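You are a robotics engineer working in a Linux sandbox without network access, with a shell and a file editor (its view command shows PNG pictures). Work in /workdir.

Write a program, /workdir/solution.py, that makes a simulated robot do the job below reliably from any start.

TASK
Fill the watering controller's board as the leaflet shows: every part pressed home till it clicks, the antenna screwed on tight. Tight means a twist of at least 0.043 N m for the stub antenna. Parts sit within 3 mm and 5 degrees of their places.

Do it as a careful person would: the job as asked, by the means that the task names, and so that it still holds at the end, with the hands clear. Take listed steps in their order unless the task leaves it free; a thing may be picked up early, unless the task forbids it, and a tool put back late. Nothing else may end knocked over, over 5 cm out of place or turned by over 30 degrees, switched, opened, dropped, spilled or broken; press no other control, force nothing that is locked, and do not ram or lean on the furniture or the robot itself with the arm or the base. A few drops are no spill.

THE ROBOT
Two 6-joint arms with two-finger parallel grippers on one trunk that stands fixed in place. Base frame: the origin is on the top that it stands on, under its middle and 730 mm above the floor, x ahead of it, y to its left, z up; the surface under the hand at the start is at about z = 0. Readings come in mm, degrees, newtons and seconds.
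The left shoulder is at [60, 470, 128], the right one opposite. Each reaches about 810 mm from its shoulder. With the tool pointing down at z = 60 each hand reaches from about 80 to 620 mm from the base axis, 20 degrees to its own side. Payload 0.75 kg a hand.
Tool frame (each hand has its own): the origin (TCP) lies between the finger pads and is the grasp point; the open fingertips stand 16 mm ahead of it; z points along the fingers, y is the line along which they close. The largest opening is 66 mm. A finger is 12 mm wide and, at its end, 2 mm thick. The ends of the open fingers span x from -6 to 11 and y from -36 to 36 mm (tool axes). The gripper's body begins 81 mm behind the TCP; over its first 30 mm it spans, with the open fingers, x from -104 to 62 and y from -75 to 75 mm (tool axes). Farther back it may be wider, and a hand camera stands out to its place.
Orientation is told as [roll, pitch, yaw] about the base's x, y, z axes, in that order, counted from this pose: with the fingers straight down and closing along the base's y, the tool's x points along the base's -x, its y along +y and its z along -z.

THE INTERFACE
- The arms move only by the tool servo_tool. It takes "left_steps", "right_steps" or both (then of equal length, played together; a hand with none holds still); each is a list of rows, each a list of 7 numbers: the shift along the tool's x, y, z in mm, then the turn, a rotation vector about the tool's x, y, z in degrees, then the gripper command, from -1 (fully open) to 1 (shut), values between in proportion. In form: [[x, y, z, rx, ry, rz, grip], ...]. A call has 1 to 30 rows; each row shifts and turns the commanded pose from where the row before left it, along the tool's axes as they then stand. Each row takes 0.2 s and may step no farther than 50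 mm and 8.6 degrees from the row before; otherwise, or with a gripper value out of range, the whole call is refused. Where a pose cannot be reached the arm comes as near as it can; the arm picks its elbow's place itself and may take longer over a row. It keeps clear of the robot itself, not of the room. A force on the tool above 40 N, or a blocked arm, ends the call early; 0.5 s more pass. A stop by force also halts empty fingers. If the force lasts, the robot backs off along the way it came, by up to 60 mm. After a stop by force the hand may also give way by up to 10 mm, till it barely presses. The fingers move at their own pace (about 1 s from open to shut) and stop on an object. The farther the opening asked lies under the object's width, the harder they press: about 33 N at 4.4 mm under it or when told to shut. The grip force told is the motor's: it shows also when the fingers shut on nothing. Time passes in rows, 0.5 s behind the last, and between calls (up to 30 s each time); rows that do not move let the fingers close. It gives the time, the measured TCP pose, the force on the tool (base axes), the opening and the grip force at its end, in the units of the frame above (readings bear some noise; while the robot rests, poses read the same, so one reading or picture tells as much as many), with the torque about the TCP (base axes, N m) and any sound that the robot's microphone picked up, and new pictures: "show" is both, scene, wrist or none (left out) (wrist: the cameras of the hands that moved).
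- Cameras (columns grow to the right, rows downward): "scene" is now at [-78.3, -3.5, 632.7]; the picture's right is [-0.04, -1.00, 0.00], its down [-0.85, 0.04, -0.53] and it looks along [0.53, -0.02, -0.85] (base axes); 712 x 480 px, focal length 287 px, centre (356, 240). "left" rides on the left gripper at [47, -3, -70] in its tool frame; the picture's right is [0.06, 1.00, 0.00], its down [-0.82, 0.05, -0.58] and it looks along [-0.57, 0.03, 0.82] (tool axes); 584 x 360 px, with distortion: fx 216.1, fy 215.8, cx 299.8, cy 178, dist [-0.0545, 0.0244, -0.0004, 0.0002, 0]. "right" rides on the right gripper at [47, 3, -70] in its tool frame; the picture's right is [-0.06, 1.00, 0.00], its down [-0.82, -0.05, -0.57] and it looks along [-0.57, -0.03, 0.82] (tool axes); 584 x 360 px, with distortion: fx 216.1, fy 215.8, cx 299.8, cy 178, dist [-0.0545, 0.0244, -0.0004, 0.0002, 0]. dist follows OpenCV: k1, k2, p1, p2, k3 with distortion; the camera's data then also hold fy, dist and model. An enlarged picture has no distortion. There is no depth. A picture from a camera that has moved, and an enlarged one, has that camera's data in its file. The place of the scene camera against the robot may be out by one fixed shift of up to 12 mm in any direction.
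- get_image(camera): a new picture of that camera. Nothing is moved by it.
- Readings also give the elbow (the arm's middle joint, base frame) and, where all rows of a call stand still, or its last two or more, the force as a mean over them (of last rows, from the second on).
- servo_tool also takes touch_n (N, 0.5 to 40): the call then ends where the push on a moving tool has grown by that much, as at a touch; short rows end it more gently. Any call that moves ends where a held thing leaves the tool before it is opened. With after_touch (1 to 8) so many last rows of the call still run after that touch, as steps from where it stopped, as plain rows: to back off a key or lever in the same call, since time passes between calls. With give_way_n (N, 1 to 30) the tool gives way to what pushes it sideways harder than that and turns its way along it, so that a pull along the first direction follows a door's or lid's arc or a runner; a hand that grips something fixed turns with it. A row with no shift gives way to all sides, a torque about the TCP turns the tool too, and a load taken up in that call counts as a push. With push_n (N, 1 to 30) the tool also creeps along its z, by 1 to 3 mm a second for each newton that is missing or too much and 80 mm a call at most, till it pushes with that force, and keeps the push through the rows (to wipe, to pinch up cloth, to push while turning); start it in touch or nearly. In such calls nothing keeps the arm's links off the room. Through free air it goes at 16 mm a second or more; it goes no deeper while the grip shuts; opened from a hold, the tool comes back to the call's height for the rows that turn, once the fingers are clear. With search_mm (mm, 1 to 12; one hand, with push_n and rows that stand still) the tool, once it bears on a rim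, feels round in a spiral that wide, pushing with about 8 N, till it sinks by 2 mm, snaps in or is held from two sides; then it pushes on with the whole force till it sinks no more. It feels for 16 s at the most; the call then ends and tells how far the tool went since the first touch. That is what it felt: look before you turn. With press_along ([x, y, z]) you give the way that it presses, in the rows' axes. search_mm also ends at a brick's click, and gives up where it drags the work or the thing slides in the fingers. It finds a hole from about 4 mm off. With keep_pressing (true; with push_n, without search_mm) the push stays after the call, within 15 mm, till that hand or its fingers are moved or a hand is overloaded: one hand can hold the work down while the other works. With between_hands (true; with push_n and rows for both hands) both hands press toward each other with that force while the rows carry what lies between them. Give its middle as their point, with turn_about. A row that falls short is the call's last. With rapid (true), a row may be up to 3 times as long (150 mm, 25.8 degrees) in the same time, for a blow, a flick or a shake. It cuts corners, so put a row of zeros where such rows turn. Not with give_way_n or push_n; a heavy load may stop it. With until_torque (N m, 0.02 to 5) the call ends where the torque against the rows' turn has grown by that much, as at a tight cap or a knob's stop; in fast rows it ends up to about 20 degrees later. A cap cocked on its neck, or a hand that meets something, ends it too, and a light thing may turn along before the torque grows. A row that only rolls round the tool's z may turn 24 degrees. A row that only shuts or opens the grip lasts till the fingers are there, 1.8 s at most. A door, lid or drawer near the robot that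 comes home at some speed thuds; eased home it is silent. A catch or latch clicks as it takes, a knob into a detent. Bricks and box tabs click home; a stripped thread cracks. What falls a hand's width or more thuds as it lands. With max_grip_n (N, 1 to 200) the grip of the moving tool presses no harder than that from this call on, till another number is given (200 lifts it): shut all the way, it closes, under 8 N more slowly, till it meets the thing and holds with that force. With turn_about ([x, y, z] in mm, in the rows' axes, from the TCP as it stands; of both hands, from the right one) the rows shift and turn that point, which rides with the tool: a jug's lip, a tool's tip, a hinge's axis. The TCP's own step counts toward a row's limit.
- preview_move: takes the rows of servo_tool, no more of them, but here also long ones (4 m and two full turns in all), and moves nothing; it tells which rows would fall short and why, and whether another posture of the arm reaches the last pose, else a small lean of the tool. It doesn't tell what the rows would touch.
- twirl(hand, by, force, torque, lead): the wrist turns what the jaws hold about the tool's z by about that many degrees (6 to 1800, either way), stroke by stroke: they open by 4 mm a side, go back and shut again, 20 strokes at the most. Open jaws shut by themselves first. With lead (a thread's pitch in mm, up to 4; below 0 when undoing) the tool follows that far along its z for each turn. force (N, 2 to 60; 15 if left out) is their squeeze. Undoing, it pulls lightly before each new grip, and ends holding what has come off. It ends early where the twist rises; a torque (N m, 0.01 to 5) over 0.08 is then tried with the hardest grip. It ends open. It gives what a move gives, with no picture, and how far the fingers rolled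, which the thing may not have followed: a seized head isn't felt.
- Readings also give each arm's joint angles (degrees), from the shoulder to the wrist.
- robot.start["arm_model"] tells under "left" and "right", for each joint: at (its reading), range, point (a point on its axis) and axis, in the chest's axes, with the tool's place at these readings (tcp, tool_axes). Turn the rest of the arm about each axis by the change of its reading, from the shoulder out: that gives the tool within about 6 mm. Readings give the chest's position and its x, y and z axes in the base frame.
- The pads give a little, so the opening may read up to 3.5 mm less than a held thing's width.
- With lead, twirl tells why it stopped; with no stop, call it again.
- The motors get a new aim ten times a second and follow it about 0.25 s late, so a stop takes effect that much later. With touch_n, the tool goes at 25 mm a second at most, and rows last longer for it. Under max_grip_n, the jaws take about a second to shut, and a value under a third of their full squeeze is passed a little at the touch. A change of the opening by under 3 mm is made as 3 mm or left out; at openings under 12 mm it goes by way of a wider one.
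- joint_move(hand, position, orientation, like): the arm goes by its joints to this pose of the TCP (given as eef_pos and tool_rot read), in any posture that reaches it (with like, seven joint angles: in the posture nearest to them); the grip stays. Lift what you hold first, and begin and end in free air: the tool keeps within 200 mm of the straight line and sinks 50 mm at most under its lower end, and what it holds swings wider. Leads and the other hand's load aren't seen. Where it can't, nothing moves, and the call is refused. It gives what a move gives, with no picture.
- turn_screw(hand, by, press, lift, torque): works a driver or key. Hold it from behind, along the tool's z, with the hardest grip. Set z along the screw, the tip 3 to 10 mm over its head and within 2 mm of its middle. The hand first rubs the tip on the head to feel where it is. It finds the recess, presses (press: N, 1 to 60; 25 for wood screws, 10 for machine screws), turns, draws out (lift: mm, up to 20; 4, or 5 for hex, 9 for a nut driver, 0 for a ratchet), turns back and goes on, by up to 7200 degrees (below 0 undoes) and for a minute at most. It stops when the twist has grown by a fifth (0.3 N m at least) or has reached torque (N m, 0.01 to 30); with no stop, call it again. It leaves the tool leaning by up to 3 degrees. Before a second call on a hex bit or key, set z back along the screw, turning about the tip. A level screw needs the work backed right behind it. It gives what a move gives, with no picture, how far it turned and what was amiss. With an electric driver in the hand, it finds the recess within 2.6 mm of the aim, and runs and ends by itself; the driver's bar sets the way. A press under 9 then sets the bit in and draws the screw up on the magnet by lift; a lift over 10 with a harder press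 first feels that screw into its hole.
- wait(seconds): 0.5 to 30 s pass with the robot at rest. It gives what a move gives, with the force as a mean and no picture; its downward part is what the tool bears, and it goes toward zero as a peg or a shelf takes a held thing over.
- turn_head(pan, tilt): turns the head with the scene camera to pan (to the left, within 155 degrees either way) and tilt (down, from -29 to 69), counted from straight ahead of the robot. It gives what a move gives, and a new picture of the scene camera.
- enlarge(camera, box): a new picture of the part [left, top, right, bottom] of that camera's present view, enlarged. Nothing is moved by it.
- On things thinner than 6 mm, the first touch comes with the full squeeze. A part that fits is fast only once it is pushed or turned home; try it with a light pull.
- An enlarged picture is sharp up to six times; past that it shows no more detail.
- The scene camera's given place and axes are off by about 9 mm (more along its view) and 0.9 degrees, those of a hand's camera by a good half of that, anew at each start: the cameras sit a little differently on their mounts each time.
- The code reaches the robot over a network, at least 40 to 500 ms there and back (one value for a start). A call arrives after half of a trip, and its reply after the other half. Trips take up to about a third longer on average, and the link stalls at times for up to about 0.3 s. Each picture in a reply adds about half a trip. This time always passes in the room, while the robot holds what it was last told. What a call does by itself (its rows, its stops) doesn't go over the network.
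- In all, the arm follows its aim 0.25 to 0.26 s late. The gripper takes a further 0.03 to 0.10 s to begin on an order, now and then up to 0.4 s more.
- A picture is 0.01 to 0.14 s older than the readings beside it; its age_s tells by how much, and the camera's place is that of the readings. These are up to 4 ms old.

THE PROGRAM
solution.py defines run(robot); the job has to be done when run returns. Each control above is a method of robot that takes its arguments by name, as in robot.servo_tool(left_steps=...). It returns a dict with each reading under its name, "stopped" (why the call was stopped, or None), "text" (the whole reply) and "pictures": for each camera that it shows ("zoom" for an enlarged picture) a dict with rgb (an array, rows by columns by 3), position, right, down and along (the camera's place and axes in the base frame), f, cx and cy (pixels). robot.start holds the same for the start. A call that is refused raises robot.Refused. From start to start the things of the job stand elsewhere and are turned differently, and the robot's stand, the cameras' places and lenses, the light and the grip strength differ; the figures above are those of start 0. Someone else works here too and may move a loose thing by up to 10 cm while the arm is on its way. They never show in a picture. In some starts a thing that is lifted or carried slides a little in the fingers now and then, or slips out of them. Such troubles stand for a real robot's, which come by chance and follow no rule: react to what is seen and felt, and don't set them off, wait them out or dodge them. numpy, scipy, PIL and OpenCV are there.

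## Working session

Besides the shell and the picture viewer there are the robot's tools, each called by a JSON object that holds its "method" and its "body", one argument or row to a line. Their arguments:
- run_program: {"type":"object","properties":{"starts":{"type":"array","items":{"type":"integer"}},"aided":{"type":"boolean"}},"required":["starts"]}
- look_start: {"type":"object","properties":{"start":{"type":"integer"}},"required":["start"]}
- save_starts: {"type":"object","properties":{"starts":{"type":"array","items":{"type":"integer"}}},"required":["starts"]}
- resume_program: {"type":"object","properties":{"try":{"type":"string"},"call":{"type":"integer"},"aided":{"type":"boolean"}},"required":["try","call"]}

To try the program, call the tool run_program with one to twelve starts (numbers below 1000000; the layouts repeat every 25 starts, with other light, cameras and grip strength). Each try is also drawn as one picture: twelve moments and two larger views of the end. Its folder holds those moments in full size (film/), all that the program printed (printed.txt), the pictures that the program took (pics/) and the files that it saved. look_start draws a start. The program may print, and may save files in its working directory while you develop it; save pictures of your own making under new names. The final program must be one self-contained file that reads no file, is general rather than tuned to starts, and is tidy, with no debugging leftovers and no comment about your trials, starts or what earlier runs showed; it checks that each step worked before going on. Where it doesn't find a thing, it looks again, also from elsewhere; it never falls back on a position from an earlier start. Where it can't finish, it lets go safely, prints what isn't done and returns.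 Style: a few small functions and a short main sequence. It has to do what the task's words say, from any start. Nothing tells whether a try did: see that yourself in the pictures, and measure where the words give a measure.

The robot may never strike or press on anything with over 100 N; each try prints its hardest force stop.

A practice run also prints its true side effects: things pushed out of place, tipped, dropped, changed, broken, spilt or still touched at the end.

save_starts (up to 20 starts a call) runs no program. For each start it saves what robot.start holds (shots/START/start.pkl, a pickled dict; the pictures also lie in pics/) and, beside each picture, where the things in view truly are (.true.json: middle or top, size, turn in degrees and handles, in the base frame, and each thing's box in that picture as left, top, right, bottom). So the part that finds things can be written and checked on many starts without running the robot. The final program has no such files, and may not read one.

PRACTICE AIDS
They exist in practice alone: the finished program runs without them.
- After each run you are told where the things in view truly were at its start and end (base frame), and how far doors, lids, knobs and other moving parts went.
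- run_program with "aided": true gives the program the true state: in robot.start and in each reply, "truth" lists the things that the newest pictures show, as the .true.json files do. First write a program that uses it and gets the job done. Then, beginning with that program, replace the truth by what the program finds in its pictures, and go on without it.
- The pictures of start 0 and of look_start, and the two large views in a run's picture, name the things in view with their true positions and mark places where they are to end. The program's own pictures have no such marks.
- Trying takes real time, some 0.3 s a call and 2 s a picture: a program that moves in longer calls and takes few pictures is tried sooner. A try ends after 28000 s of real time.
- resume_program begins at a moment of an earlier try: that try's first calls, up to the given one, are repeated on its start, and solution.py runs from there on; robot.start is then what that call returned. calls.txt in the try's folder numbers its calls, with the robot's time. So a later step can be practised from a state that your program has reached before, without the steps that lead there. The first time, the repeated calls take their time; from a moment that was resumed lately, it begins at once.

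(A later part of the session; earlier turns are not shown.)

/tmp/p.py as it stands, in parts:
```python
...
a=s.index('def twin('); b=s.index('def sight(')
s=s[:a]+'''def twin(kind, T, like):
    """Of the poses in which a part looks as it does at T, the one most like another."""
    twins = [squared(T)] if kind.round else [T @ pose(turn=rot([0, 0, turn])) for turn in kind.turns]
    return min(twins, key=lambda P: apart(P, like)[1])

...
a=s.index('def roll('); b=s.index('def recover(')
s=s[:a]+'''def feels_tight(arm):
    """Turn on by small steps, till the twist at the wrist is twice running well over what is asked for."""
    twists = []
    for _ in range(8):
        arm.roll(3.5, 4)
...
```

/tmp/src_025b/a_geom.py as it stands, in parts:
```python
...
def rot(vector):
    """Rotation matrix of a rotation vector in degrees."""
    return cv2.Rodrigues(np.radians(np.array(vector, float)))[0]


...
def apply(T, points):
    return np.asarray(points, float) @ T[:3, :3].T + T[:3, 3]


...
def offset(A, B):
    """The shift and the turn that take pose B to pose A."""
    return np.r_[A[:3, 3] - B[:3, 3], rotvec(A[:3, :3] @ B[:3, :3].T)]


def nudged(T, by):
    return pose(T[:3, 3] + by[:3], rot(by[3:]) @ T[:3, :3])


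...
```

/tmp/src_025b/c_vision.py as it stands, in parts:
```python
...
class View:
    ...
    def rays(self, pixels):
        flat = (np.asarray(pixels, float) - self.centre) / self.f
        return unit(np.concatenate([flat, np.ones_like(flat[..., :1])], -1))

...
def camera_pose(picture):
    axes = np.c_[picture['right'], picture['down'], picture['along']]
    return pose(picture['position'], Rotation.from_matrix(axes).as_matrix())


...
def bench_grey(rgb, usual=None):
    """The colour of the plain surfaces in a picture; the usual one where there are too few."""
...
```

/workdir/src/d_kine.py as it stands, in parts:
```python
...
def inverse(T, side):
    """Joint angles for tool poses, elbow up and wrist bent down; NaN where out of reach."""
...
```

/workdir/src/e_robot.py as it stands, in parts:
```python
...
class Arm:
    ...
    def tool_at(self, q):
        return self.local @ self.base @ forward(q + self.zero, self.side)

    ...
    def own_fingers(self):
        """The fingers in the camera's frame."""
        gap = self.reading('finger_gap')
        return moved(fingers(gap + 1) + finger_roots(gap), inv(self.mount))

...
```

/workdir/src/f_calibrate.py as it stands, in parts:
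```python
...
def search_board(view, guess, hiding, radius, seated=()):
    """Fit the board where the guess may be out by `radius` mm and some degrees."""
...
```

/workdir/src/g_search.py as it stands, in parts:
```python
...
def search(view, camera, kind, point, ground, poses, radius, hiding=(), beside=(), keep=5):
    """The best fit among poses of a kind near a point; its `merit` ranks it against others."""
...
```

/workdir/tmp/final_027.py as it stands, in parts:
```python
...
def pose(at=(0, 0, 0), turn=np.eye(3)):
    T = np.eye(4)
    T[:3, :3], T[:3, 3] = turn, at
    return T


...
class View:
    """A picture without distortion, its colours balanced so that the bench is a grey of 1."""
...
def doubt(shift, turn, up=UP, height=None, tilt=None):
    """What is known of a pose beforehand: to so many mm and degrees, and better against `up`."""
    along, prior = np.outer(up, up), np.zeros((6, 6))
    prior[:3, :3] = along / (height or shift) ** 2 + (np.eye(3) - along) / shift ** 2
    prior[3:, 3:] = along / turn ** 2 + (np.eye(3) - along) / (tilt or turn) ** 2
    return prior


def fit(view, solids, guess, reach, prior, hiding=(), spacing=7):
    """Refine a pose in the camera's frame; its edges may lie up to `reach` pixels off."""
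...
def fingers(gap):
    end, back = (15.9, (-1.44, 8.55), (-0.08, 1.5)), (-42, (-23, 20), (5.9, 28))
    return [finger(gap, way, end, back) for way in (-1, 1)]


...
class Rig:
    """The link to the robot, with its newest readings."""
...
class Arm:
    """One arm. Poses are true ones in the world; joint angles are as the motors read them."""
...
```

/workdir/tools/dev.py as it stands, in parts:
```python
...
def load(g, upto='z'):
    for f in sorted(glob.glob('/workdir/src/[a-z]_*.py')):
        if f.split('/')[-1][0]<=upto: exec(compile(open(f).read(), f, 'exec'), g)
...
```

View /workdir/tmp/c148.png

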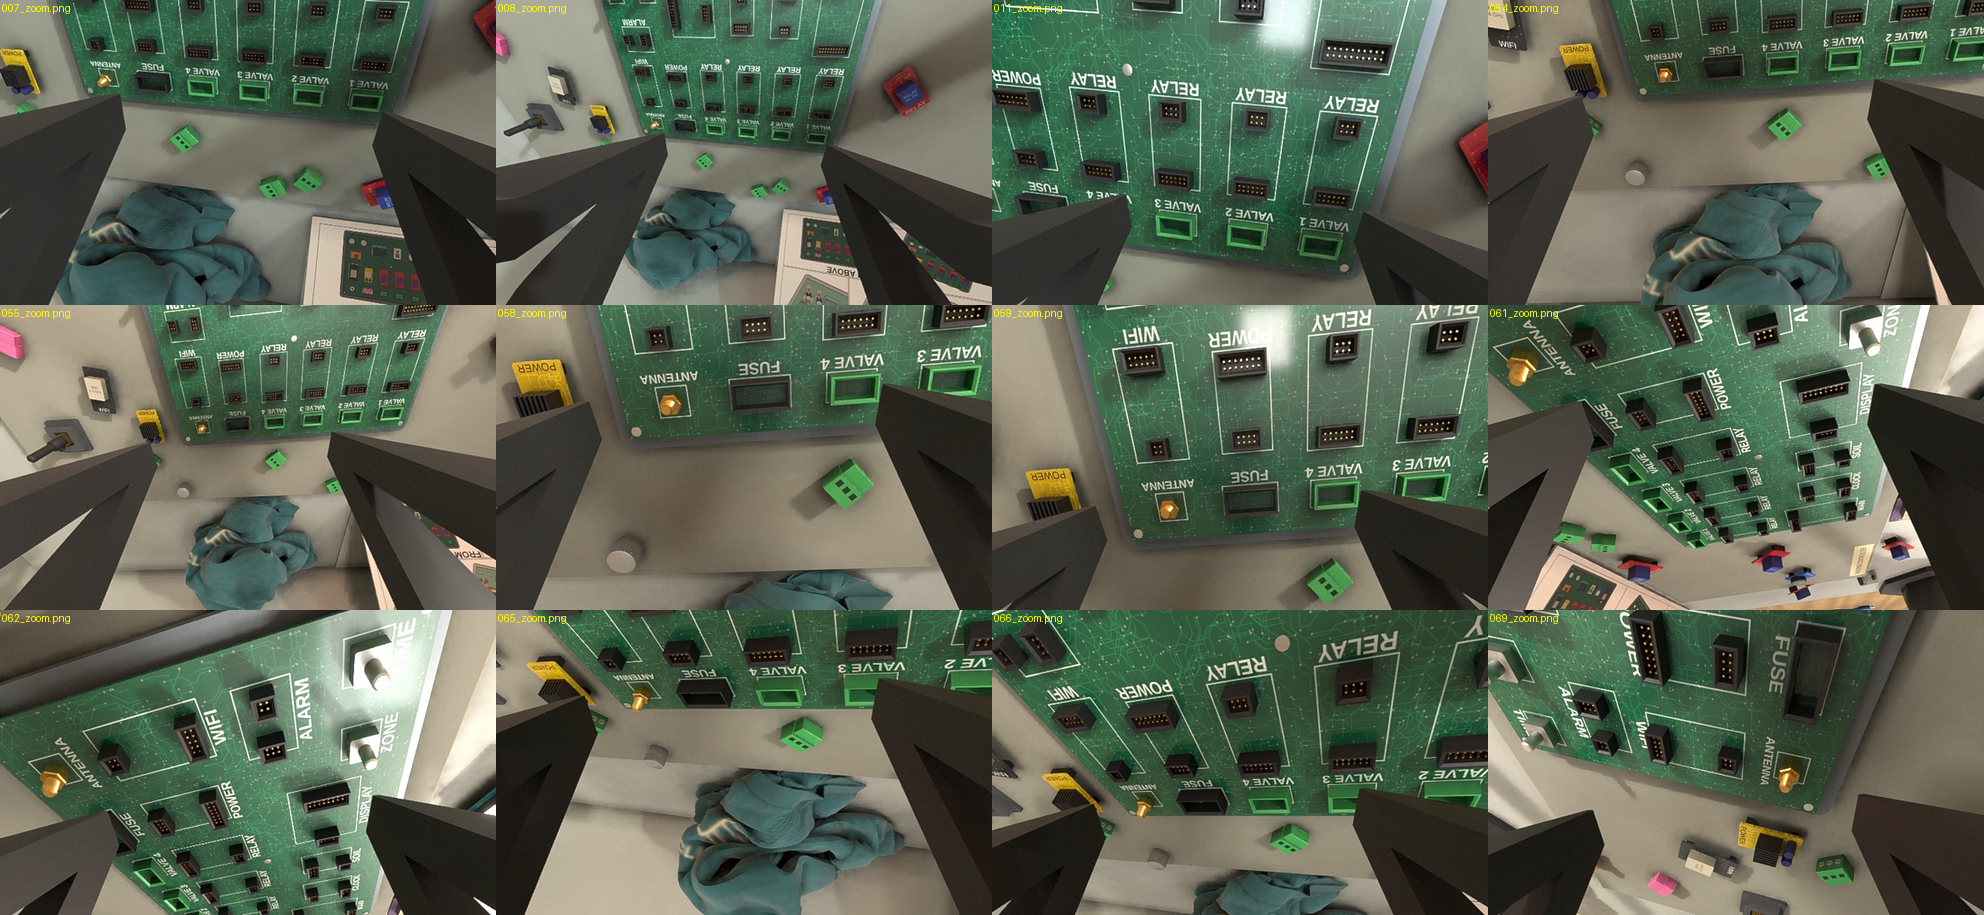

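```bash
cd /workdir; cat src/c_vision.py
```

```text
# ---------------------------------------------------------------- pictures

CONTRAST = np.float32([0.6, 0.6, 1, 0, 0])  # how much each of a pixel's tones counts toward an edge
GRAZING = 0.35  # cosine under which a face may mirror the room and lose its own colour


class View:
    """A picture without distortion, its colours balanced so that the bench is a grey of 1."""

    def __init__(self, picture, grey):
        self.picture, self.grey = picture, grey
        self.f, self.centre = picture['f'], np.array([picture['cx'] - 0.5, picture['cy'] - 0.5])
        self.rgb = picture['rgb'].astype(np.float32) / np.float32(grey)
        self.size = np.array(self.rgb.shape[1::-1])
        self.rough = roughness(self.rgb)
        self.glare = cv2.GaussianBlur(sigmoid((np.float32(picture['rgb'].max(2)) - 243) / 4), (0, 0), 0.7)
        self.tones = self.softened(0.7)

    def softened(self, blur):
        return np.dstack([tones(cv2.GaussianBlur(self.rgb, (0, 0), blur)), self.rough, self.glare])

    def around(self, point, radius):
        """The part of the picture near a point, balanced on the bench right there."""
        low, high = (np.clip(self.pixels(point) + way * radius * self.f / point[2], 10 + 10 * way,
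                             self.size - 10 + 10 * way).astype(int) for way in (-1, 1))
        rgb = self.picture['rgb'][low[1]:high[1], low[0]:high[0]]
        cx, cy = self.centre + 0.5 - low
        return View(dict(self.picture, rgb=rgb, cx=cx, cy=cy), bench_grey(rgb, self.grey))

    def pixels(self, points):
        points = np.asarray(points, float)
        return self.centre + self.f * points[..., :2] / np.maximum(points[..., 2:], 1)

    def rays(self, pixels):
        flat = (np.asarray(pixels, float) - self.centre) / self.f
        return unit(np.concatenate([flat, np.ones_like(flat[..., :1])], -1))

    def shows(self, pixels, margin=0):
        return ((pixels >= margin) & (pixels <= self.size - 1 - margin)).all(-1)


def sampled(image, pixels):
    return cv2.remap(image, np.float32(pixels), None, cv2.INTER_LINEAR, borderMode=cv2.BORDER_REPLICATE)


def camera_pose(picture):
    axes = np.c_[picture['right'], picture['down'], picture['along']]
    return pose(picture['position'], Rotation.from_matrix(axes).as_matrix())


def tones(rgb):
    """Two chroma values and the logarithm of the brightness."""
    r, g, b = np.moveaxis(np.float32(rgb), -1, 0)
    light = (r + g + b) / 3 + 0.12
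    return np.stack([(r - g) / light, (r + g - 2 * b) / (np.float32(1.732) * light), np.log(light / 1.12)], -1)


def roughness(rgb):
    """The strength of fine detail, as a multiple of the picture's grain."""
    light = np.log(rgb.mean(2) + np.float32(0.12))
    detail = cv2.GaussianBlur(light, (0, 0), 0.6) - cv2.GaussianBlur(light, (0, 0), 1.6)
    strength = cv2.GaussianBlur(abs(detail), (0, 0), 1.8)
    return strength / max(np.percentile(strength[::3, ::3], 25), 0.002)


def bench_grey(rgb, usual=None):
    """The colour of the plain surfaces in a picture; the usual one where there are too few."""
    pixels = np.float32(rgb[::3, ::3]).reshape(-1, 3) + 1
    balanced = pixels if usual is None else pixels / usual
    light = balanced.mean(1)
    plain = (np.ptp(balanced, axis=1) < 0.4 * light) & (light > np.percentile(light, 35))
    return np.median(pixels[plain], axis=0) if usual is None or plain.mean() > 0.25 else usual


def likeness(tone, colour):
    """How well these tones suit a surface of that colour, from 0 to 1, in shade or glare."""
    strength, light = np.hypot(tone[..., 0], tone[..., 1]), tone[..., 2]
    if colour in FINISHES:
        return sigmoid(FINISHES[colour] * (tone[..., 3] - 2.8) / 0.4) * sigmoid((0.35 - strength) / 0.05)
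    if colour in GREYS:
        low, high, tinge, least = GREYS[colour]
        like = sigmoid((light - low) / 0.1) * sigmoid((high - light) / 0.1) * sigmoid((tinge - strength) / 0.05)
        return np.maximum(like, least * sigmoid((max(tinge, 0.3) - strength) / 0.05))
    hue, weakest, spread = HUES[colour]
    weakest = np.maximum(weakest * np.exp(-1.6 * np.maximum(light + 0.5, 0)), 0.13)
    off = (np.degrees(np.arctan2(tone[..., 1], tone[..., 0])) - hue + 180) % 360 - 180
    return sigmoid((strength - weakest) / (0.2 * weakest)) * np.exp(-0.5 * (off / (spread + 35 * tone[..., 4])) ** 4)


# ---------------------------------------------------------------- fitting shapes to edges

@dataclass
class Marks:
    """Points on the edges of a shape that the camera sees."""
    points: np.ndarray
    ways: np.ndarray  # along the edge
    outs: np.ndarray  # across it, away from its solid
    weight: np.ndarray
    grazed: np.ndarray  # whether a face there is seen at a flat angle
    own: np.ndarray  # the colours of its solid, and of what shows just inside and just outside the edge
    inner: np.ndarray
    outer: np.ndarray


@dataclass
class Edges:
    """Marks in a picture, and on a line across each the evidence for an edge and its exact place."""
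    points: np.ndarray
    pixels: np.ndarray
    normals: np.ndarray
    evidence: np.ndarray
    places: np.ndarray
    weight: np.ndarray


def facing_marks(s, eye, gap):
    """Rows of point, way, normal, weight and grazing for the edges of a solid that face the eye."""
    edge, share = s.marks(gap)
    points, way = s.along(edge, share)
    facing = np.sort((s.sides[edge] * unit(eye - points)[:, None]).sum(2), axis=1)
    sharp = (s.sides[edge].prod(1).sum(1) < 0.5) & (s.colour != 'line')
    keep = (facing[:, 1] > 0) & (sharp | (facing[:, 0] <= 0))
    faint = sharp & (facing[:, 1] < GRAZING)
    weight = np.minimum(norm(way, axis=1) / gap, 1) * np.where(faint, np.maximum(facing[:, 1], 0.1), 1)
    grazed = faint | (facing[:, 0] > 0) & (facing[:, 0] < GRAZING)
    return np.c_[points, way, s.sides[edge].sum(1), weight, grazed][keep]


def visible_marks(view, solids, cam_thing, hiding, spacing):
    """Marks so many pixels apart, but for those out of the picture or behind something."""
    eye, found = inv(cam_thing)[:3, 3], [np.zeros((0, 12))]
    for k, s in enumerate(solids):
        middle = apply(cam_thing, s.middle)
        if s.marked and view.shows(view.pixels(middle), -1.5 * view.f * s.radius / max(middle[2], 1)):
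            found.append(np.insert(facing_marks(s, eye, spacing * norm(middle) / view.f), 11, k, axis=1))
    found = np.vstack(found)
    found = found[view.shows(view.pixels(apply(cam_thing, found[:, :3])), 3)]
    points, ways, normals, weight, grazed, own = *np.hsplit(found[:, :9], 3), *found[:, 9:].T
    rays, ways = unit(points - eye), unit(ways)
    outs = unit(np.cross(rays, ways))
    outs *= np.where((outs * normals).sum(1) < 0, -1, 1)[:, None]
    aside, everything = outs * 1.5 / view.f, solids + moved(hiding, inv(cam_thing))
    first, depth = cast(everything, eye, np.vstack([rays, unit(rays - aside), unit(rays + aside)]))
    first, depth = first.reshape(3, -1), depth.reshape(3, -1)
    keep = (depth[0] > norm(points - eye, axis=1) - 0.15) & (first[1:] < len(solids)).all(0)
    colours = np.array([s.colour for s in solids] + [''])[np.vstack([own.astype(int), first[1:]])[:, keep]]
    return Marks(points[keep], ways[keep], outs[keep], weight[keep], grazed[keep], *colours)


def across(values, by):
    """Values on lines across edges, each taken so many pixels (3 at most) farther out."""
    return values[:, 3 + by:values.shape[1] - 3 + by]


def suits(tone, colours):
    """How well the tones in each row suit the colour of that row."""
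    result = np.zeros(tone.shape[:2])
    for colour in set(colours) - {'', 'line'}:
        result[colours == colour] = likeness(tone[colours == colour], colour)
    return result


def edge_evidence(tone, marks):
    """On a line across each mark: the evidence for its edge, and the sharpness that peaks right on it."""
    step = norm((across(tone, 1) - across(tone, -1)) * CONTRAST, axis=2)
    excuse = 0.7 * np.maximum(tone[..., 4], marks.grazed[:, None])
    inside = np.maximum(suits(across(tone, -3), marks.inner), across(excuse, -3))
    outside = np.where(marks.outer[:, None] == '', 1 - 0.7 * suits(across(tone, 3), marks.inner),
                       np.maximum(suits(across(tone, 3), marks.outer), across(excuse, 3)))
    evidence = step / (step + 0.08) * (0.25 + 0.75 * inside) * (0.4 + 0.6 * outside)
    light, printed = tone[..., 2], marks.own[:, None] == 'line'
    ridge = np.maximum(across(light, 0) - np.maximum(across(light, -3), across(light, 3)), 0)
    return np.where(printed, ridge / (ridge + 0.25), evidence), np.where(printed, across(light, 0), step)


def find_edges(view, solids, cam_thing, hiding, reach, spacing):
    """The picture's edges within `reach` pixels of the shape's; None if too little of it shows."""
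    marks = visible_marks(view, solids, cam_thing, hiding, spacing)
    if len(marks.points) < 8:
        return None
    pixels, ahead, outward = (view.pixels(apply(cam_thing, marks.points + 0.1 * way))
                              for way in (0, marks.ways, marks.outs))
    tangents = unit(ahead - pixels)
    normals = tangents[:, ::-1] * [1, -1]
    normals *= np.where((normals * (outward - pixels)).sum(1) < 0, -1, 1)[:, None]
    line = pixels[:, None] + np.arange(-reach - 3, reach + 4)[None, :, None] * normals[:, None]
    tone = sum(sampled(view.tones, line + side * tangents[:, None]) for side in (-1.5, 0, 1.5)) / 3
    evidence, sharpness = edge_evidence(tone, marks)
    before, after = np.roll(sharpness, 1, 1), np.roll(sharpness, -1, 1)
    peak = (sharpness >= before) & (sharpness > after) & view.shows(across(line, 0))
    peak[:, [0, -1]] = False
    places = np.arange(-reach, reach + 1) + np.clip(
        0.5 * (before - after) / np.minimum(before - 2 * sharpness + after, -1e-6), -0.5, 0.5)
    crease = (marks.inner == marks.outer) & (marks.own != 'line')
    return Edges(marks.points, pixels, normals, evidence * peak, places, marks.weight * np.where(crease, 0.35, 1))


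def match_edges(view, edges, cam_thing, blur):
    """For each mark the likeliest edge: the miss in pixels, its trust, and the miss's slopes."""
    points = apply(cam_thing, edges.points)
    miss = edges.places - ((view.pixels(points) - edges.pixels) * edges.normals).sum(1)[:, None]
    trust = edges.evidence ** 2 * np.exp(-0.5 * (miss / blur) ** 2)
    rows, best = np.arange(len(points)), trust.argmax(1)
    pull = np.c_[edges.normals, -(edges.normals * points[:, :2]).sum(1) / points[:, 2]] * view.f / points[:, 2:]
    slopes = np.c_[pull, np.radians(np.cross(points - cam_thing[:3, 3], pull))]
    return miss[rows, best], trust[rows, best] / (trust[rows, best] + 0.04), slopes


@dataclass
class Fit:
    pose: np.ndarray
    score: float = 0.0
    marks: float = 0.0
    spread: np.ndarray = field(default_factory=lambda: 1e4 * np.eye(6))  # covariance of `offset`
    merit: float = 0.0


def doubt(shift, turn, up=UP, height=None, tilt=None):
    """What is known of a pose beforehand: to so many mm and degrees, and better against `up`."""
    along, prior = np.outer(up, up), np.zeros((6, 6))
    prior[:3, :3] = along / (height or shift) ** 2 + (np.eye(3) - along) / shift ** 2
    prior[3:, 3:] = along / turn ** 2 + (np.eye(3) - along) / (tilt or turn) ** 2
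    return prior


def fit(view, solids, guess, reach, prior, hiding=(), spacing=7):
    """Refine a pose in the camera's frame; its edges may lie up to `reach` pixels off."""
    T, hiding = guess, list(hiding)
    for reach in [r for r in (reach, reach // 2) if r > 4] + [4, 3]:
        edges = find_edges(view, solids, T, hiding, reach, spacing)
        if edges is None:
            return Fit(guess)
        for blur in np.maximum(reach * np.array([0.6, 0.45, 0.35, 0.25]), 0.8):
            miss, trust, slopes = match_edges(view, edges, T, blur)
            weight = trust * edges.weight / (1 + (miss / blur) ** 2) / blur ** 2 * 0.25
            normal = slopes.T @ (slopes * weight[:, None]) + prior
            step = np.linalg.solve(normal, slopes.T @ (weight * miss) - prior @ offset(T, guess))
            T = pose(T[:3, 3] + step[:3], rot(step[3:]) @ T[:3, :3])
    trust = match_edges(view, edges, T, 0.8)[1]
    return Fit(T, np.average(trust, weights=edges.weight), edges.weight.sum(), inv(normal))


# ---------------------------------------------------------------- searching

def edge_directions(image, faint):
    """Cosine and sine of twice each edge's direction; edges under `faint` fade out."""
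    gx, gy = (np.atleast_3d(cv2.Sobel(image, cv2.CV_32F, *order, scale=0.25)) for order in ((1, 0), (0, 1)))
    xx, yy, xy = (gx * gx).sum(2), (gy * gy).sum(2), (gx * gy).sum(2)
    return (xx - yy) / (xx + yy + faint ** 2), 2 * xy / (xx + yy + faint ** 2)


class Patch:
    """A coarse cut-out of a view, against which a shape is tried in many poses."""

    def __init__(self, view, point, radius, grain=1.0):
        self.view, self.step = view, max(grain * view.f / point[2], 1.0)
        ticks = np.arange(-int(radius / grain), int(radius / grain) + 1) * self.step
        self.grid = view.pixels(point) + np.stack(np.meshgrid(ticks, ticks), -1)
        self.tones = sampled(view.softened(0.4 * self.step), self.grid)
        self.known = np.float32(view.shows(self.grid))
        self.votes = {}
        self.lines = [line * self.known for line in edge_directions(self.tones * CONTRAST, 0.1)]

    def hide(self, solids):
        first = cast(solids, np.zeros(3), self.view.rays(self.grid).reshape(-1, 3))[0]
        self.known *= first.reshape(self.known.shape) < 0
        self.lines = [line * self.known for line in self.lines]

    def vote(self, colour):
        if colour not in self.votes:
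            like = likeness(self.tones, colour)
            common = np.average(like, weights=self.known + 1e-6)
            vote = np.log((0.9 * like + 0.1) / (0.9 * max(common, 0.2) + 0.1))
            self.votes[colour] = np.float32(np.maximum(vote, vote * (1 - 0.9 * self.tones[..., 4])) * self.known)
        return self.votes[colour]

    def scores(self, solids, cam_thing):
        """The shape's score at every shift within the patch, and where in that it stands now."""
        view = self.view
        corners = view.pixels(apply(cam_thing, np.vstack([s.corners for s in solids])))
        low = np.clip((corners.min(0) - self.grid[0, 0]) / self.step - 1, 0, len(self.grid) - 2).astype(int)
        high = np.clip((corners.max(0) - self.grid[0, 0]) / self.step + 3, low + 2, len(self.grid)).astype(int)
        pixels = self.grid[low[1]:high[1], low[0]:high[0]]
        thing_cam = inv(cam_thing)
        first = cast(solids, thing_cam[:3, 3], view.rays(pixels).reshape(-1, 3) @ thing_cam[:3, :3].T)[0]
        colours = sorted({s.colour for s in solids})
        drawn = np.array([colours.index(s.colour) for s in solids] + [-1])[first].reshape(pixels.shape[:2])
        areas = np.float32(drawn[..., None] == np.arange(len(colours)))
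        layers = [(self.vote(c), areas[..., k]) for k, c in enumerate(colours)]
        layers += [(3 * seen, line) for seen, line in zip(self.lines, edge_directions(areas, 0.4))]
        return sum(cv2.matchTemplate(seen, drawing, cv2.TM_CCORR) for seen, drawing in layers), low

    def score(self, solids, cam_thing):
        scores, (column, row) = self.scores(solids, cam_thing)
        return scores[row, column]

    def best_place(self, solids, cam_thing):
        """Slide the shape over the patch: the best score, and the pose carried to that place."""
        scores, now = self.scores(solids, cam_thing)
        _, score, _, place = cv2.minMaxLoc(scores)
        centre = self.view.pixels(cam_thing[:3, 3])
        swing = turn_onto(*self.view.rays([centre, centre + (place - now) * self.step]))
        return score, pose(turn=swing) @ cam_thing
```

```bash
cd /workdir; sed -n 1,125p src/e_robot.py; grep -n "def fingers" -A16 src/b_shapes.py; cat runs/028_start148/pics/054_zoom.json; cat runs/028_start148/pics/000_right.json; grep -h "calibrated" runs/02[3-8]_*/log.txt | wc -l
```

```text
# ---------------------------------------------------------------- the robot

class Trouble(Exception):
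    """A step did not go as planned."""


class Failure(Exception):
    """The job cannot be finished."""


class Rig:
    """The link to the robot, with its newest readings."""

    def __init__(self, robot):
        self.robot, self.readings, self.sounds = robot, dict(robot.start), []
        self.lenses = dict(robot.start['pictures'])
        self.greys = {camera: bench_grey(picture['rgb']) for camera, picture in self.lenses.items()}

    def call(self, name, **arguments):
        try:
            reply = getattr(self.robot, name)(**arguments)
        except self.robot.Refused as refusal:
            raise Trouble(f'{name} was refused: {refusal}')
        self.readings.update(reply)
        for heard in re.findall('heard:.*', reply['text']):
            self.sounds += re.findall('snap|click|pop|crack', heard)
        return reply

    @property
    def latched(self):
        """Whether the last sound since the list was cleared was that of a part going home."""
        return self.sounds[-1:] in (['snap'], ['click'])

    def zoom(self, camera, point, focal):
        """An enlarged view around a point in the camera's frame, with about that focal length."""
        lens = self.lenses[camera]
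        size = np.array(lens['rgb'].shape[1::-1])
        half = size / 2 * min(lens['f'] / focal, 1)
        middle = np.clip([lens['cx'], lens['cy']] + lens['f'] * point[:2] / point[2], half, size - half)
        reply = self.call('enlarge', camera=camera, box=[*map(float, np.r_[middle - half, middle + half])])
        return View(reply['pictures']['zoom'], self.greys[camera])


class Arm:
    """One arm. Poses are true ones in the world; joint angles are as the motors read them."""
    LOW, HIGH = np.array([-30, -60, 25, -120, 15, -171]), np.array([150, 67, 153, 120, 121, 171])

    def __init__(self, rig, hand):
        self.rig, self.hand, self.side = rig, hand, SIDES[hand]
        self.base, self.zero = np.eye(4), np.zeros(6)
        self.local = np.eye(4)  # correction from what the hand's camera saw where it now is
        self.mount = self.told_mount = inv(self.read_pose) @ camera_pose(rig.lenses[hand])
        self.aim, self.grip = self.q, -1.0  # what the joints and the fingers were last told
        self.trail, self.surplus = np.zeros(6), np.zeros(6)  # the side on which friction holds, and the lag beyond it
        self.in_step = self.parked = False
        self.part = self.held = None  # the part in the hand, and its pose there

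    def reading(self, name):
        return self.rig.readings[f'{self.hand}_{name}']

    @property
    def read_pose(self):
        turn = Rotation.from_euler('xyz', self.reading('tool_rot'), degrees=True).as_matrix()
        return pose(self.reading('eef_pos'), turn @ DOWN)

    @property
    def q(self):
        q, coarse = inverse(self.read_pose, self.side), np.delete(self.reading('joint angles'), 2)
        return q if (abs(q - coarse) < 2).all() else coarse

    @property
    def tool(self):
        return self.tool_at(self.q)

    @property
    def camera(self):
        return self.tool @ self.mount

    def tool_at(self, q):
        return self.local @ self.base @ forward(q + self.zero, self.side)

    def joints(self, T):
        return inverse(inv(self.local @ self.base) @ T, self.side) - self.zero

    def strain(self, T):
        """How near poses come to the joints' limits or to a stretched arm; infinite beyond."""
        q = self.joints(T)
        room = np.nan_to_num(np.minimum(q - self.LOW, self.HIGH - q), nan=-1).min(-1)
        return np.where(room > 0, 3 * np.exp(-abs(room) / 9), np.inf)

    def look(self, point, focal):
        return self.rig.zoom(self.hand, apply(inv(self.camera), point), focal)

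    def own_fingers(self):
        """The fingers in the camera's frame."""
        gap = self.reading('finger_gap')
        return moved(fingers(gap + 1) + finger_roots(gap), inv(self.mount))

    def aim_for(self, q):
        """What the joints must be told so as to stand at these angles, for all their sag and friction."""
        sag, band = slack(q, self.side)
        return q - sag + band * self.trail + self.surplus

    @property
    def lag(self):
        """How far the joints stay behind their aims, beyond what sag and friction account for."""
        return self.aim - self.aim_for(self.q) + self.surplus

    def command(self, name, **arguments):
        """Call a move. After a stop the arm holds its place, and its aim is no longer known well."""
        reply, self.parked = self.rig.call(name, **arguments), False
        if reply['stopped'] or 'out of reach' in reply['text']:
            self.aim, self.in_step = self.q - slack(self.q, self.side)[0], False
            self.trail, self.surplus = np.zeros(6), np.zeros(6)
            raise Trouble(reply['stopped'] or 'the arm fell short')

    def jump(self, q):
        """Go by the joints, through free air."""
        self.trail, self.surplus = np.sign(q - self.q), np.zeros(6)
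        aim = self.aim_for(q)
        T = forward(aim, self.side)
        angles = Rotation.from_matrix(T[:3, :3] @ DOWN).as_euler('xyz', degrees=True)
        self.command('joint_move', hand=self.hand, position=T[:3, 3].tolist(), orientation=angles.tolist(),
{"position": [302.1, -138.0, 291.9], "right": [0.0542, 0.9986, -0.0053], "down": [0.8161, -0.0412, 0.5765], "along": [0.5755, -0.0356, -0.8171], "f": 407.2, "cx": 295.1, "cy": 197.2, "age_s": 0.041}{"position": [289.1, -244.1, 340.5], "right": [0.0569, 0.9984, -0.0098], "down": [0.8227, -0.0413, 0.567], "along": [0.5657, -0.0404, -0.8236], "f": 216.1, "cx": 299.8, "cy": 178.0, "fy": 215.8, "dist": [-0.0545, 0.0244, -0.0004, 0.0002, 0], "model": "radial", "age_s": 0.048}114
```

{"method": "save_starts", "body": {
  "starts": [148]
}}

```text
shots/148: start.pkl, pics/000_scene.true.json, pics/000_right.true.json, pics/000_left.true.json
```

```bash
cd /workdir; python - <<'E'
import glob,re,numpy as np
rows=[]
for f in glob.glob('runs/02[3-8]_*/log.txt'):
    last={}
    for l in open(f):
        m=re.search(r'calibrated (\w+) \[(.*)\] ([\d.]+)',l)
        if m: last[m[1]]=[float(v) for v in m[2].split()]+[float(m[3])]
    for h,v in last.items():
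        if len(v)==16: rows.append(v)
R=np.array(rows); np.set_printoptions(precision=1,suppress=True,linewidth=200)
print(len(R)); print('mean',R.mean(0)); print('sd  ',R.std(0)); print('max ',abs(R).max(0))
print(np.sort(np.linalg.norm(R[:,9:12],axis=1))[-12:], np.sort(np.linalg.norm(R[:,12:15],axis=1))[-12:])
E
grep -h " fingers 0" runs/02[3-8]_*/log.txt | awk '{print $4}' | sort | uniq -c | tr '\n' ';'; echo; for f in runs/02[3-8]_*/log.txt; do n=$(grep -c " fingers 0" $f); s=$(grep " sight 0" $f | awk '$4<0.55' | wc -l); [ $n -gt 2 -o $s -gt 0 ] && echo "$f fingers:$n badsights:$s"; done; grep -n "def fingers" -A18 src/*.py | cut -d- -f3-
```

```text
104
mean [-0.5  1.5  0.8 -0.1 -0.   0.1  0.1  0.1 -0.4 -0.3 -0.2 -0.2 -0.   0.  -0.   0.9]
sd   [11.4  9.4  0.8  0.9  0.2  0.3  2.5  1.4  2.1  3.2  3.2  6.1  0.3  0.3  0.3  0.4]
max  [27.3 23.   3.3  2.6  0.5  0.8  6.9  3.3  5.1  9.2  8.5 16.2  0.8  0.9  0.9  2. ]
[11.4 11.6 11.7 12.  12.3 13.3 13.6 13.6 14.2 14.2 15.4 16.6] [0.7 0.7 0.8 0.8 0.8 0.8 0.9 0.9 0.9 0.9 0.9 1. ]
      2 0.33;      1 0.34;      2 0.36;      2 0.37;      4 0.38;      2 0.39;      6 0.40;      2 0.41;      1 0.42;      5 0.43;      5 0.44;      4 0.45;      2 0.46;      1 0.48;      2 0.49;      2 0.50;      1 0.51;      1 0.52;      1 0.53;      2 0.54;      2 0.55;      2 0.56;      1 0.57;      1 0.61;      1 0.63;      2 0.64;      1 0.69;      1 0.76;      1 0.79;      1 0.83;      5 0.84;      9 0.85;      9 0.86;     19 0.87;     18 0.88;     14 0.89;     23 0.90;      5 0.91;      4 0.92;      1 0.93;
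runs/023_start83/log.txt fingers:2 badsights:2
runs/024_start60/log.txt fingers:4 badsights:1
runs/024_start67/log.txt fingers:2 badsights:2
runs/024_start72/log.txt fingers:5 badsights:0
runs/025_start54/log.txt fingers:5 badsights:0
runs/025_start64/log.txt fingers:5 badsights:8
runs/025_start71/log.txt fingers:3 badsights:0
runs/026_start105/log.txt fingers:3 badsights:0
runs/026_start64/log.txt fingers:7 badsights:14
runs/026_start82/log.txt fingers:3 badsights:4
runs/026_start84/log.txt fingers:4 badsights:0
runs/026_start90/log.txt fingers:5 badsights:0
runs/028_start140/log.txt fingers:5 badsights:0
runs/028_start142/log.txt fingers:5 badsights:0
runs/028_start146/log.txt fingers:5 badsights:0
runs/028_start147/log.txt fingers:3 badsights:0
runs/028_start148/log.txt fingers:30 badsights:28
runs/028_start149/log.txt fingers:3 badsights:4
runs/028_start151/log.txt fingers:3 badsights:0
src/d_kine.py:77:def fingers(gap):
    end, back = (15.9, (-1.44, 8.55), (-0.08, 1.5)), (-42, (-23, 20), (5.9, 28))
    return [finger(gap, way, end, back) for way in (-1, 1)]


def finger_roots(gap):
    return [finger(gap, way, (-28, (-18, 18), (4, 22)), (-40, (-30, 30), (4, 28)), (-78, (-30, 30), (4, 30)))
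            for way in (-1, 1)]


HAND_BODY = [box(0, 0, 42, 152, -101, -76, 'dark'), box(51, 0, 26, 32, -95, -66, 'dark'),
             Solid([(x, y, z) for x, z in ((-30, -100), (-106, -98), (-116, -112), (-75, -140), (-30, -135))
                    for y in (-26, 26)], 'dark'),
             box(0, 0, 84, 84, -235, -85, 'dark', 25)]
FINGER_POINTS = edge_points(fingers(0.2), 5)
BODY_POINTS = np.vstack([edge_points(HAND_BODY[:3] + finger_roots(30), 18), edge_points(HAND_BODY[3:], 28)])
```

```bash
cd /workdir; export OMP_NUM_THREADS=1; cat > tmp/t_cal.py <<'E'
import sys,pickle,json,glob,time
sys.path.insert(0,'/workdir'); 
import importlib.util
spec=importlib.util.spec_from_file_location('S',sys.argv[1] if len(sys.argv)>1 else 'tmp/final_027.py'); S=importlib.util.module_from_spec(spec); sys.modules['S']=S; spec.loader.exec_module(S)
import numpy as np
from numpy.linalg import inv,norm
from PIL import Image
np.set_printoptions(precision=1,suppress=True,linewidth=200)
class R: pass
def arms(s):
    r=R(); r.start=pickle.load(open(f'shots/{s}/start.pkl','rb')); rig=S.Rig(r); return rig,[S.Arm(rig,h) for h in ('left','right')]
def pic(f):
    p=json.load(open(f[:-4]+'.json')); p['rgb']=np.array(Image.open(f).convert('RGB')); return p
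if __name__=='__main__':
    for s in (0,5,148):
        rig,A=arms(s); print(s,[ (a.told_mount[:3,3].round(1), a.told_mount[:3,2].round(3).tolist()) for a in A])
    rig,A=arms(148); a=A[1]
    v=S.View(pic('runs/028_start148/pics/054_zoom.png'),rig.greys['right'])
    out=[]
    for dx in (-8,0,8):
      for dy in (-8,0,8):
        for dz in (-12,0,12):
            t=time.time(); f=S.fit(v,S.fingers(66),S.pose((dx,dy,dz))@inv(a.told_mount),40,S.doubt(5,1))
            print(dx,dy,dz,round(f.score,2),(inv(a.told_mount)@inv(f.pose))[:3,3],round(time.time()-t,2))
E
python tmp/t_cal.py
```

```text
0 [(array([ 47.4,  -2.4, -71.4]), [-0.574, 0.034, 0.818]), (array([ 46.9,   3.4, -69.4]), [-0.573, -0.034, 0.819])]
5 [(array([ 47.6,  -2.3, -71.4]), [-0.575, 0.035, 0.818]), (array([ 46.5,   3.5, -69.3]), [-0.574, -0.034, 0.818])]
148 [(array([ 47.3,  -2.9, -70.7]), [-0.574, 0.034, 0.818]), (array([ 47.5,   3.6, -69.2]), [-0.574, -0.035, 0.818])]
-8 -8 -12 0.64 [3.1 7.2 9.5] 0.01
-8 -8 0 0.45 [6.6 8.5 0.4] 0.01
-8 -8 12 0.53 [11.1  7.4 -9.2] 0.01
-8 0 -12 0.91 [ 1.5  1.3 15. ] 0.01
-8 0 0 0.48 [ 7.4  3.7 -0.4] 0.01
-8 0 12 0.44 [ 11.7   4.8 -10.1] 0.01
-8 8 -12 0.31 [ 6.8 -9.2 13.2] 0.01
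-8 8 0 0.39 [11.3 -5.8  0.1] 0.01
-8 8 12 0.4 [12.6 -4.7 -5.3] 0.01
0 -8 -12 0.68 [ 1.5  4.1 12.5] 0.01
0 -8 0 0.91 [ 1.5  1.3 15. ] 0.01
0 -8 12 0.39 [-5.2 10.7 -8.5] 0.01
0 0 -12 0.91 [ 1.5  1.3 15. ] 0.01
0 0 0 0.43 [-3.2  5.   0.9] 0.01
0 0 12 0.14 [ -0.6   1.  -11.6] 0.01
0 8 -12 0.35 [ 0.2 -8.9 22.1] 0.01
0 8 0 0.14 [-2.4 -8.6  2.7] 0.01
0 8 12 0.14 [  1.1  -6.8 -10.8] 0.01
8 -8 -12 0.23 [-8.5  7.7  7.9] 0.01
8 -8 0 0.42 [-5.9  6.9 -4.2] 0.01
8 -8 12 0.42 [ -7.4   8.9 -13.5] 0.01
8 0 -12 0.35 [-8.4 -1.8 11.4] 0.01
8 0 0 0.4 [-5.   2.6 -2.8] 0.01
8 0 12 0.41 [ -8.1   3.3 -12. ] 0.01
8 8 -12 0.35 [-5.1 -9.  10.3] 0.01
8 8 0 0.35 [-8.2 -5.6  0.2] 0.01
8 8 12 0.34 [-12.8  -6.6  -9.6] 0.01
```

```bash
cd /workdir; for r in 023_start83 024_start60 024_start67 025_start64 026_start64 026_start82 028_start149; do echo "== $r"; grep -E " (fingers|sight|board) 0|calibrated" runs/$r/log.txt | awk '{ if ($3=="sight") printf "s%s ", $4; else if ($3=="fingers") printf "F%s ", $4; else if ($3=="board") {if (n++<6) print "B", $5,$6,$7,$8} else print "\n   ", $0 }' | cut -c1-200; done
```

```text
== 023_start83
B [290.8 0.8 20.3] 
F0.90 s0.39 s0.53 s0.81 s0.85 s0.78 s0.84 s0.79 
    20 28s calibrated left [15.9 16.1  0.9  1.   0.2  0.  -1.9 -0.  -2.2  2.2 -2.1  2.6  0.2  0.1  0.1] 0.64
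B [290.8 0.7 24. ]
F0.90 s0.70 s0.77 s0.74 s0.84 s0.81 s0.77 s0.77 
    38 58s calibrated right [ 7.8 17.5  0.7 -0.3 -0.2  0.  -0.2 -0.4  1.6  2.4 -2.6 -2.1  0.4 -0.3 -0.2] 0.67
B [290.8 0.7 24. ]
B [290.8 0.8 24. ]
B [290.8 0.8 24. ]
B [290.7 0.8 24.2] 
swireless ssoil sclock 
== 024_start60
B [322.3 24.6 46. ]
F0.85 s0.61 s0.76 s0.71 s0.77 s0.70 s0.79 s0.32 
    20 26s calibrated left [ 4.3 -8.6 -0.   0.5 -0.3  0.   0.3  2.1 -0.3  2.8 -4.9 -3.9  0.2  0.6 -0.1] 0.79
B [319.2 -5.4 24. ]
F0.55 s0.61 F0.84 s0.76 s0.71 s0.77 s0.70 s0.78 s0.69 
    39 53s calibrated left [ 4.  -8.6  0.1  0.4 -0.2 -0.   0.2  2.2 -0.3  2.8 -4.9 -3.9  0.2  0.5 -0.1] 1.03
B [319.2 -5.4 24. ]
F0.88 s0.65 s0.82 s0.72 s0.81 s0.81 s0.80 s0.75 
    57 81s calibrated right [-7.4 -9.4  0.2 -0.4 -0.  -0.2  0.6  0.8 -1.6  1.1 -3.5  0.9 -0.1 -0.2 -0.2] 0.81
B [319.2 -5.5 24. ]
B [319.2 -5.5 24. ]
swireless ssoil ssoil sclock sclock 
== 024_start67
B [348.2 -64.6 19.8] 
F0.89 s0.71 s0.83 s0.81 s0.86 s0.76 s0.84 s0.83 
    20 30s calibrated left [21.9 -1.1  1.2  0.6  0.   0.6 -1.7 -0.4 -0.3  3.1 -1.3  8.4  0.2  0.1  0.1] 1.44
B [348.2 -64.6 24. ]
F0.91 s0.25 s0.13 s0.76 s0.84 s0.84 s0.82 s0.78 
    38 60s calibrated right [22.6  5.   1.3  0.8  0.1  0.4 -3.9  1.2  2.8  3.8  2.8 -0.4 -0.  -0.5  0.2] 0.76
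B [348.2 -64.6 24. ]
B [348.2 -64.6 24.1] 
B [348.1 -64.7 24.1] 
swireless ssoil sclock 
== 025_start64
B [311.5 -55.4 38.2] 
F0.64 s0.68 F0.50 s0.78 F0.86 s0.80 s0.87 s0.76 s0.86 s0.85 
    22 27s calibrated left [-22.    5.3   2.2  -0.3   0.2   0.4  -1.3  -0.1  -1.3   0.1   4.8   5.9  -0.6  -0.4   0.5] 1.54
B [311.5 -55.4 24. ]
F0.91 s0.29 s0.37 s0.28 s0.21 s0.28 s0.17 s0.79 
    40 54s calibrated right [-12.2  -1.7   0.9  -0.5  -0.1  -0.1   5.3  -0.7   4.3   0.6  -2.   -5.   -0.3  -0.3   0.1] 0.10
B [311.5 -55.4 24. ]
F0.90 s0.29 s0.39 s0.79 s0.85 s0.84 s0.82 s0.80 
    58 81s calibrated right [-14.1   1.2   1.3  -0.9  -0.2   0.1   5.1  -0.6   3.9   0.6  -2.1  -5.2  -0.3  -0.3   0. ] 0.59
B [311.6 -55.4 23.9] 
B [311.6 -55.4 24. ]
B [311.5 -55.4 24.1] 
swireless ssoil sclock 
== 026_start64
B [311.5 -55.4 38.2] 
F0.43 s0.68 F0.52 s0.77 F0.64 s0.78 F0.88 s0.86 s0.76 s0.86 s0.84 
    23 27s calibrated left [-22.6   4.1   0.4  -0.5  -0.1   0.5  -1.3   0.   -1.4   0.1   4.9   5.8  -0.5  -0.4   0.5] 1.28
B [311.5 -55.4 24. ]
F0.91 s0.29 s0.38 s0.28 s0.16 s0.28 s0.15 s0.79 
    41 54s calibrated right [-12.2  -1.6   0.9  -0.5  -0.1  -0.1   5.3  -0.7   4.2   0.6  -2.   -5.   -0.3  -0.3   0.1] 0.10
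B [311.5 -55.4 24. ]
F0.90 s0.28 s0.39 s0.38 s0.23 s0.26 s0.14 s0.79 
    59 81s calibrated right [-12.   -1.8   0.9  -0.5  -0.1  -0.    5.3  -0.6   4.2   0.6  -2.   -5.1  -0.3  -0.3   0.1] 0.10
B [311.5 -55.4 24. ]
F0.90 s0.29 s0.40 s0.78 s0.85 s0.85 s0.82 s0.80 
    77 109s calibrated right [-14.3   1.1   0.7  -0.9  -0.2   0.1   5.1  -0.5   3.9   0.7  -2.   -5.3  -0.3  -0.3   0.1] 0.76
B [311.5 -55.4 24. ]
B [311.5 -55.4 24. ]
swireless ssoil sclock 
== 026_start82
B [266.8 -24.9 23.9] 
F0.85 s0.67 s0.79 s0.78 s0.16 s0.08 s0.16 s0.33 
    20 28s calibrated left [ 4.1  3.7  4.6  2.3  0.3  0.3  0.1 -2.2  3.6 -3.   1.3  4.4  0.6  0.6  0.1] 12.00
B [237.6 -33.9 24.1] 
F0.87 s0.65 s0.80 s0.77 s0.82 s0.70 s0.82 s0.76 
    38 57s calibrated left [-14.2 -10.7   0.4  -0.   -0.1   0.2  -0.   -0.7   1.8  -2.2   0.6   4.3   0.1   0.1   0. ] 0.67
B [237.5 -33.9 24.1] 
F0.90 s0.68 s0.81 s0.75 s0.84 s0.83 s0.81 s0.78 
    56 86s calibrated right [ -5.  -13.5   1.8  -1.2  -0.4   0.7   3.8   1.   -3.8   1.5  -1.    3.8  -0.3   0.4   0. ] 0.86
B [237.6 -33.8 24.1] 
B [237.5 -33.9 24.1] 
swireless ssoil ssoil sclock 
== 028_start149
B [322.7 -38.2 32.6] 
F0.90 s0.72 s0.83 s0.49 s0.28 s0.11 s0.85 s0.39 
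    20 34s calibrated left [-6.2 17.9 -2.1  0.7 -0.3  0.3 -3.7  0.3  2.  -3.2  0.2  0.5  0.9 -0.2  0.3] 12.55
B [292.5 -42.7 24.2] 
F0.88 s0.72 s0.83 s0.80 s0.86 s0.72 s0.85 s0.79 
    38 68s calibrated left [-14.2  19.4   0.6   0.4   0.3   0.1  -3.7  -0.4   1.7  -3.4  -0.5   0.4   0.2  -0.1   0.3] 1.06
B [292.4 -42.8 24.3] 
F0.87 s0.62 s0.78 s0.73 s0.82 s0.80 s0.78 s0.74 
    56 103s calibrated right [-13.8  21.5   0.5   0.   -0.   -0.1   2.3  -3.2  -2.7  -1.5   3.    3.6   0.4  -0.4  -0.4] 0.95
B [292.5 -42.7 24.2] 
B [292.4 -42.8 24.3] 
swireless ssoil sclock 
```

{"method": "save_starts", "body": {
  "starts": [83,60,67,64,82,149]
}}

```text
shots/83: start.pkl, pics/000_scene.true.json, pics/000_right.true.json, pics/000_left.true.json
shots/60: start.pkl, pics/000_scene.true.json, pics/000_right.true.json, pics/000_left.true.json
shots/67: start.pkl, pics/000_scene.true.json, pics/000_right.true.json, pics/000_left.true.json
shots/64: start.pkl, pics/000_scene.true.json, pics/000_right.true.json, pics/000_left.true.json
shots/82: start.pkl, pics/000_scene.true.json, pics/000_right.true.json, pics/000_left.true.json
shots/149: start.pkl, pics/000_scene.true.json, pics/000_right.true.json, pics/000_left.true.json
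```

```bash
cd /workdir; export OMP_NUM_THREADS=1; cat > tmp/t_cal2.py <<'E'
import sys,re,os
sys.argv=[sys.argv[0]]+sys.argv[1:2]
sys.path.insert(0,'tmp'); from t_cal import *
def cases(run):
    """(hand, x, board, [sight pictures], finger picture) of the last calibration of each arm"""
    s=int(run.split('start')[1]); files=sorted(glob.glob(run+'/pics/*_zoom.png')); k=0; out={}; cur=[]; fing=None; board=None
    for l in open(run+'/log.txt'):
        m=re.match(r'\d+ \d+s (board|fingers|sight) 0\.\d+(.*)',l)
        if m:
            f=files[k]; k+=1
            if m[1]=='board':
                if len(out)==2 and 'done' in out['right']: break
                board=[float(v) for v in m[2].strip(' []').split()]; cur=[]; fing=None
            elif m[1]=='fingers': fing=fing or f
            else: cur.append(f)
        m=re.search(r'calibrated (\w+) \[(.*)\] ([\d.]+)',l)
        if m: out[m[1]]=dict(x=np.array([float(v) for v in m[2].split()]),board=board,sights=cur,fing=fing,rms=float(m[3]))
        if 'survey' in l or 'plan' in l: break
    return s,out
def setup(run,hand,c):
    s=int(run.split('start')[1]); rig,A=arms(s if os.path.exists(f'shots/{s}') else 0); a=A[hand=='right']
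    grey=S.bench_grey(np.array(Image.open(f'{run}/pics/000_{hand}.png').convert('RGB')))
    return a,grey
def camera(a,p,x):
    q=S.inverse(S.camera_pose(p)@inv(a.told_mount),a.side)
    a.base,a.zero,a.mount=S.pose(x[:3]),x[3:9],a.told_mount@S.nudged(np.eye(4),x[9:])
    return a.tool_at(q)@a.mount
if __name__=='__main__':
  for run,hand in (('runs/026_start64','right'),('runs/024_start67','right'),('runs/023_start83','left'),('runs/028_start148','right')):
    s,out=cases(run); c=out[hand]; a,grey=setup(run,hand,c); x=c['x'].copy()
    if s==148: x[9:12]=1.5,1.3,15; x[:3]=20,5,0
    B=S.pose((*c['board'][:2],24),S.rot([0,0,-90]))
    for f in c['sights'][:4]:
        p=pic(f); v=S.View(p,grey); T=inv(camera(a,p,x))@B; hid=a.own_fingers()
        t=time.time(); true=S.search_board(v,T,hid,50); t=time.time()-t
        x0=np.r_[np.zeros(9),x[9:]]; G=inv(camera(a,p,x0))@B
        ray=v.rays(v.size/2); centre=ray*(G[:3,3]@G[:3,2])/(ray@G[:3,2]); onb=S.apply(inv(G),centre)
        got=S.search_board(v,G,hid,50)
        print(run[5:],f[-12:-9],'true %.2f'%true.score,'shift at centre',S.apply(true.pose,onb)-centre,'turn',S.offset(true.pose,G)[3:],'dist %.0f'%centre[2],'got %.2f'%got.score,S.offset(got.pose,true.pose),'%.2fs'%t)
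E
python tmp/t_cal2.py
```

```text
026_start64 075 true 0.69 shift at centre [-7.4 34.4 16.7] turn [-4.2  0.4 -5.7] dist 304 got 0.29 [ -5.3 -27.6 -16.5   1.7   0.4  -0.1] 0.18s
026_start64 077 true 0.79 shift at centre [-12.8  23.5  16.8] turn [-3.5  0.1 -6.7] dist 179 got 0.36 [ -0.2  -0.2 -16.    2.6   4.5   2.5] 0.19s
026_start64 080 true 0.78 shift at centre [-21.9 -10.5  -5.6] turn [ 3.4  3.8 -7.8] dist 169 got 0.28 [-9.5 -1.5 -0.9  1.8 -4.7  3. ] 0.19s
026_start64 082 true 0.85 shift at centre [ 3.4 25.1 21.5] turn [-5.1  2.6 -4.2] dist 186 got 0.28 [ -3.3 -15.7 -26.8   5.6  -4.1  -3.3] 0.16s
024_start67 031 true 0.69 shift at centre [ 16.2 -28.8 -18.3] turn [2.5 4.2 0.3] dist 302 got 0.24 [ 3.8 24.6 17.5  7.7 -2.1  0.5] 0.13s
024_start67 034 true 0.83 shift at centre [  9.4 -23.7 -14.9] turn [2.2 4.5 0.9] dist 177 got 0.13 [-31.3  96.1  49.8 -25.8 -12.   -1.8] 0.12s
024_start67 036 true 0.76 shift at centre [20.7  7.7  0.1] turn [-3.6 -0.2  0.8] dist 168 got 0.76 [-0. -0.  0. -0.  0.  0.] 0.13s
024_start67 039 true 0.84 shift at centre [ -3.7 -22.3 -24.3] turn [ 4.2  2.  -0.2] dist 154 got 0.32 [ 2.4  1.3 17.2  3.6 -3.7 -1.6] 0.14s
023_start83 008 true 0.71 shift at centre [-15.2 -16.7  -9.7] turn [ 1.8  0.3 -2.5] dist 297 got 0.71 [-0.  0.  0.  0.  0.  0.] 0.12s
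023_start83 011 true 0.85 shift at centre [-18.2 -14.   -9. ] turn [ 1.4  0.3 -2.9] dist 173 got 0.53 [43.9 -0.3  2.3 -0.4  0.7  0.2] 0.10s
023_start83 013 true 0.81 shift at centre [-16.    9.8  12.7] turn [-1.   1.5 -3.8] dist 163 got 0.81 [-0.  0. -0. -0.  0.  0.] 0.15s
023_start83 016 true 0.85 shift at centre [-10.2  -9.  -15.9] turn [ 2.   1.2 -1.8] dist 157 got 0.23 [38.4  9.2 12.3  1.7  8.3  8. ] 0.19s
028_start148 139 true 0.71 shift at centre [ 10.1 -22.5 -13. ] turn [ 1.8  1.6 -1. ] dist 285 got 0.29 [ 2.6 23.3 17.3  0.1  0.4 -0.4] 0.16s
028_start148 142 true 0.85 shift at centre [  7.8 -18.9 -10.7] turn [ 1.6  1.7 -0.7] dist 163 got 0.15 [-39.9 101.7  47.9 -31.2 -10.9   1. ] 0.15s
028_start148 146 true 0.78 shift at centre [16.9  4.6  4. ] turn [-1.3  0.6 -0. ] dist 156 got 0.78 [ 0.  0. -0.  0.  0.  0.] 0.20s
028_start148 149 true 0.87 shift at centre [ -2.9 -15.5 -19.5] turn [ 1.9  0.5 -1.1] dist 159 got 0.15 [  5.8  92.5  29.  -28.4  -0.8  12. ] 0.17s
```

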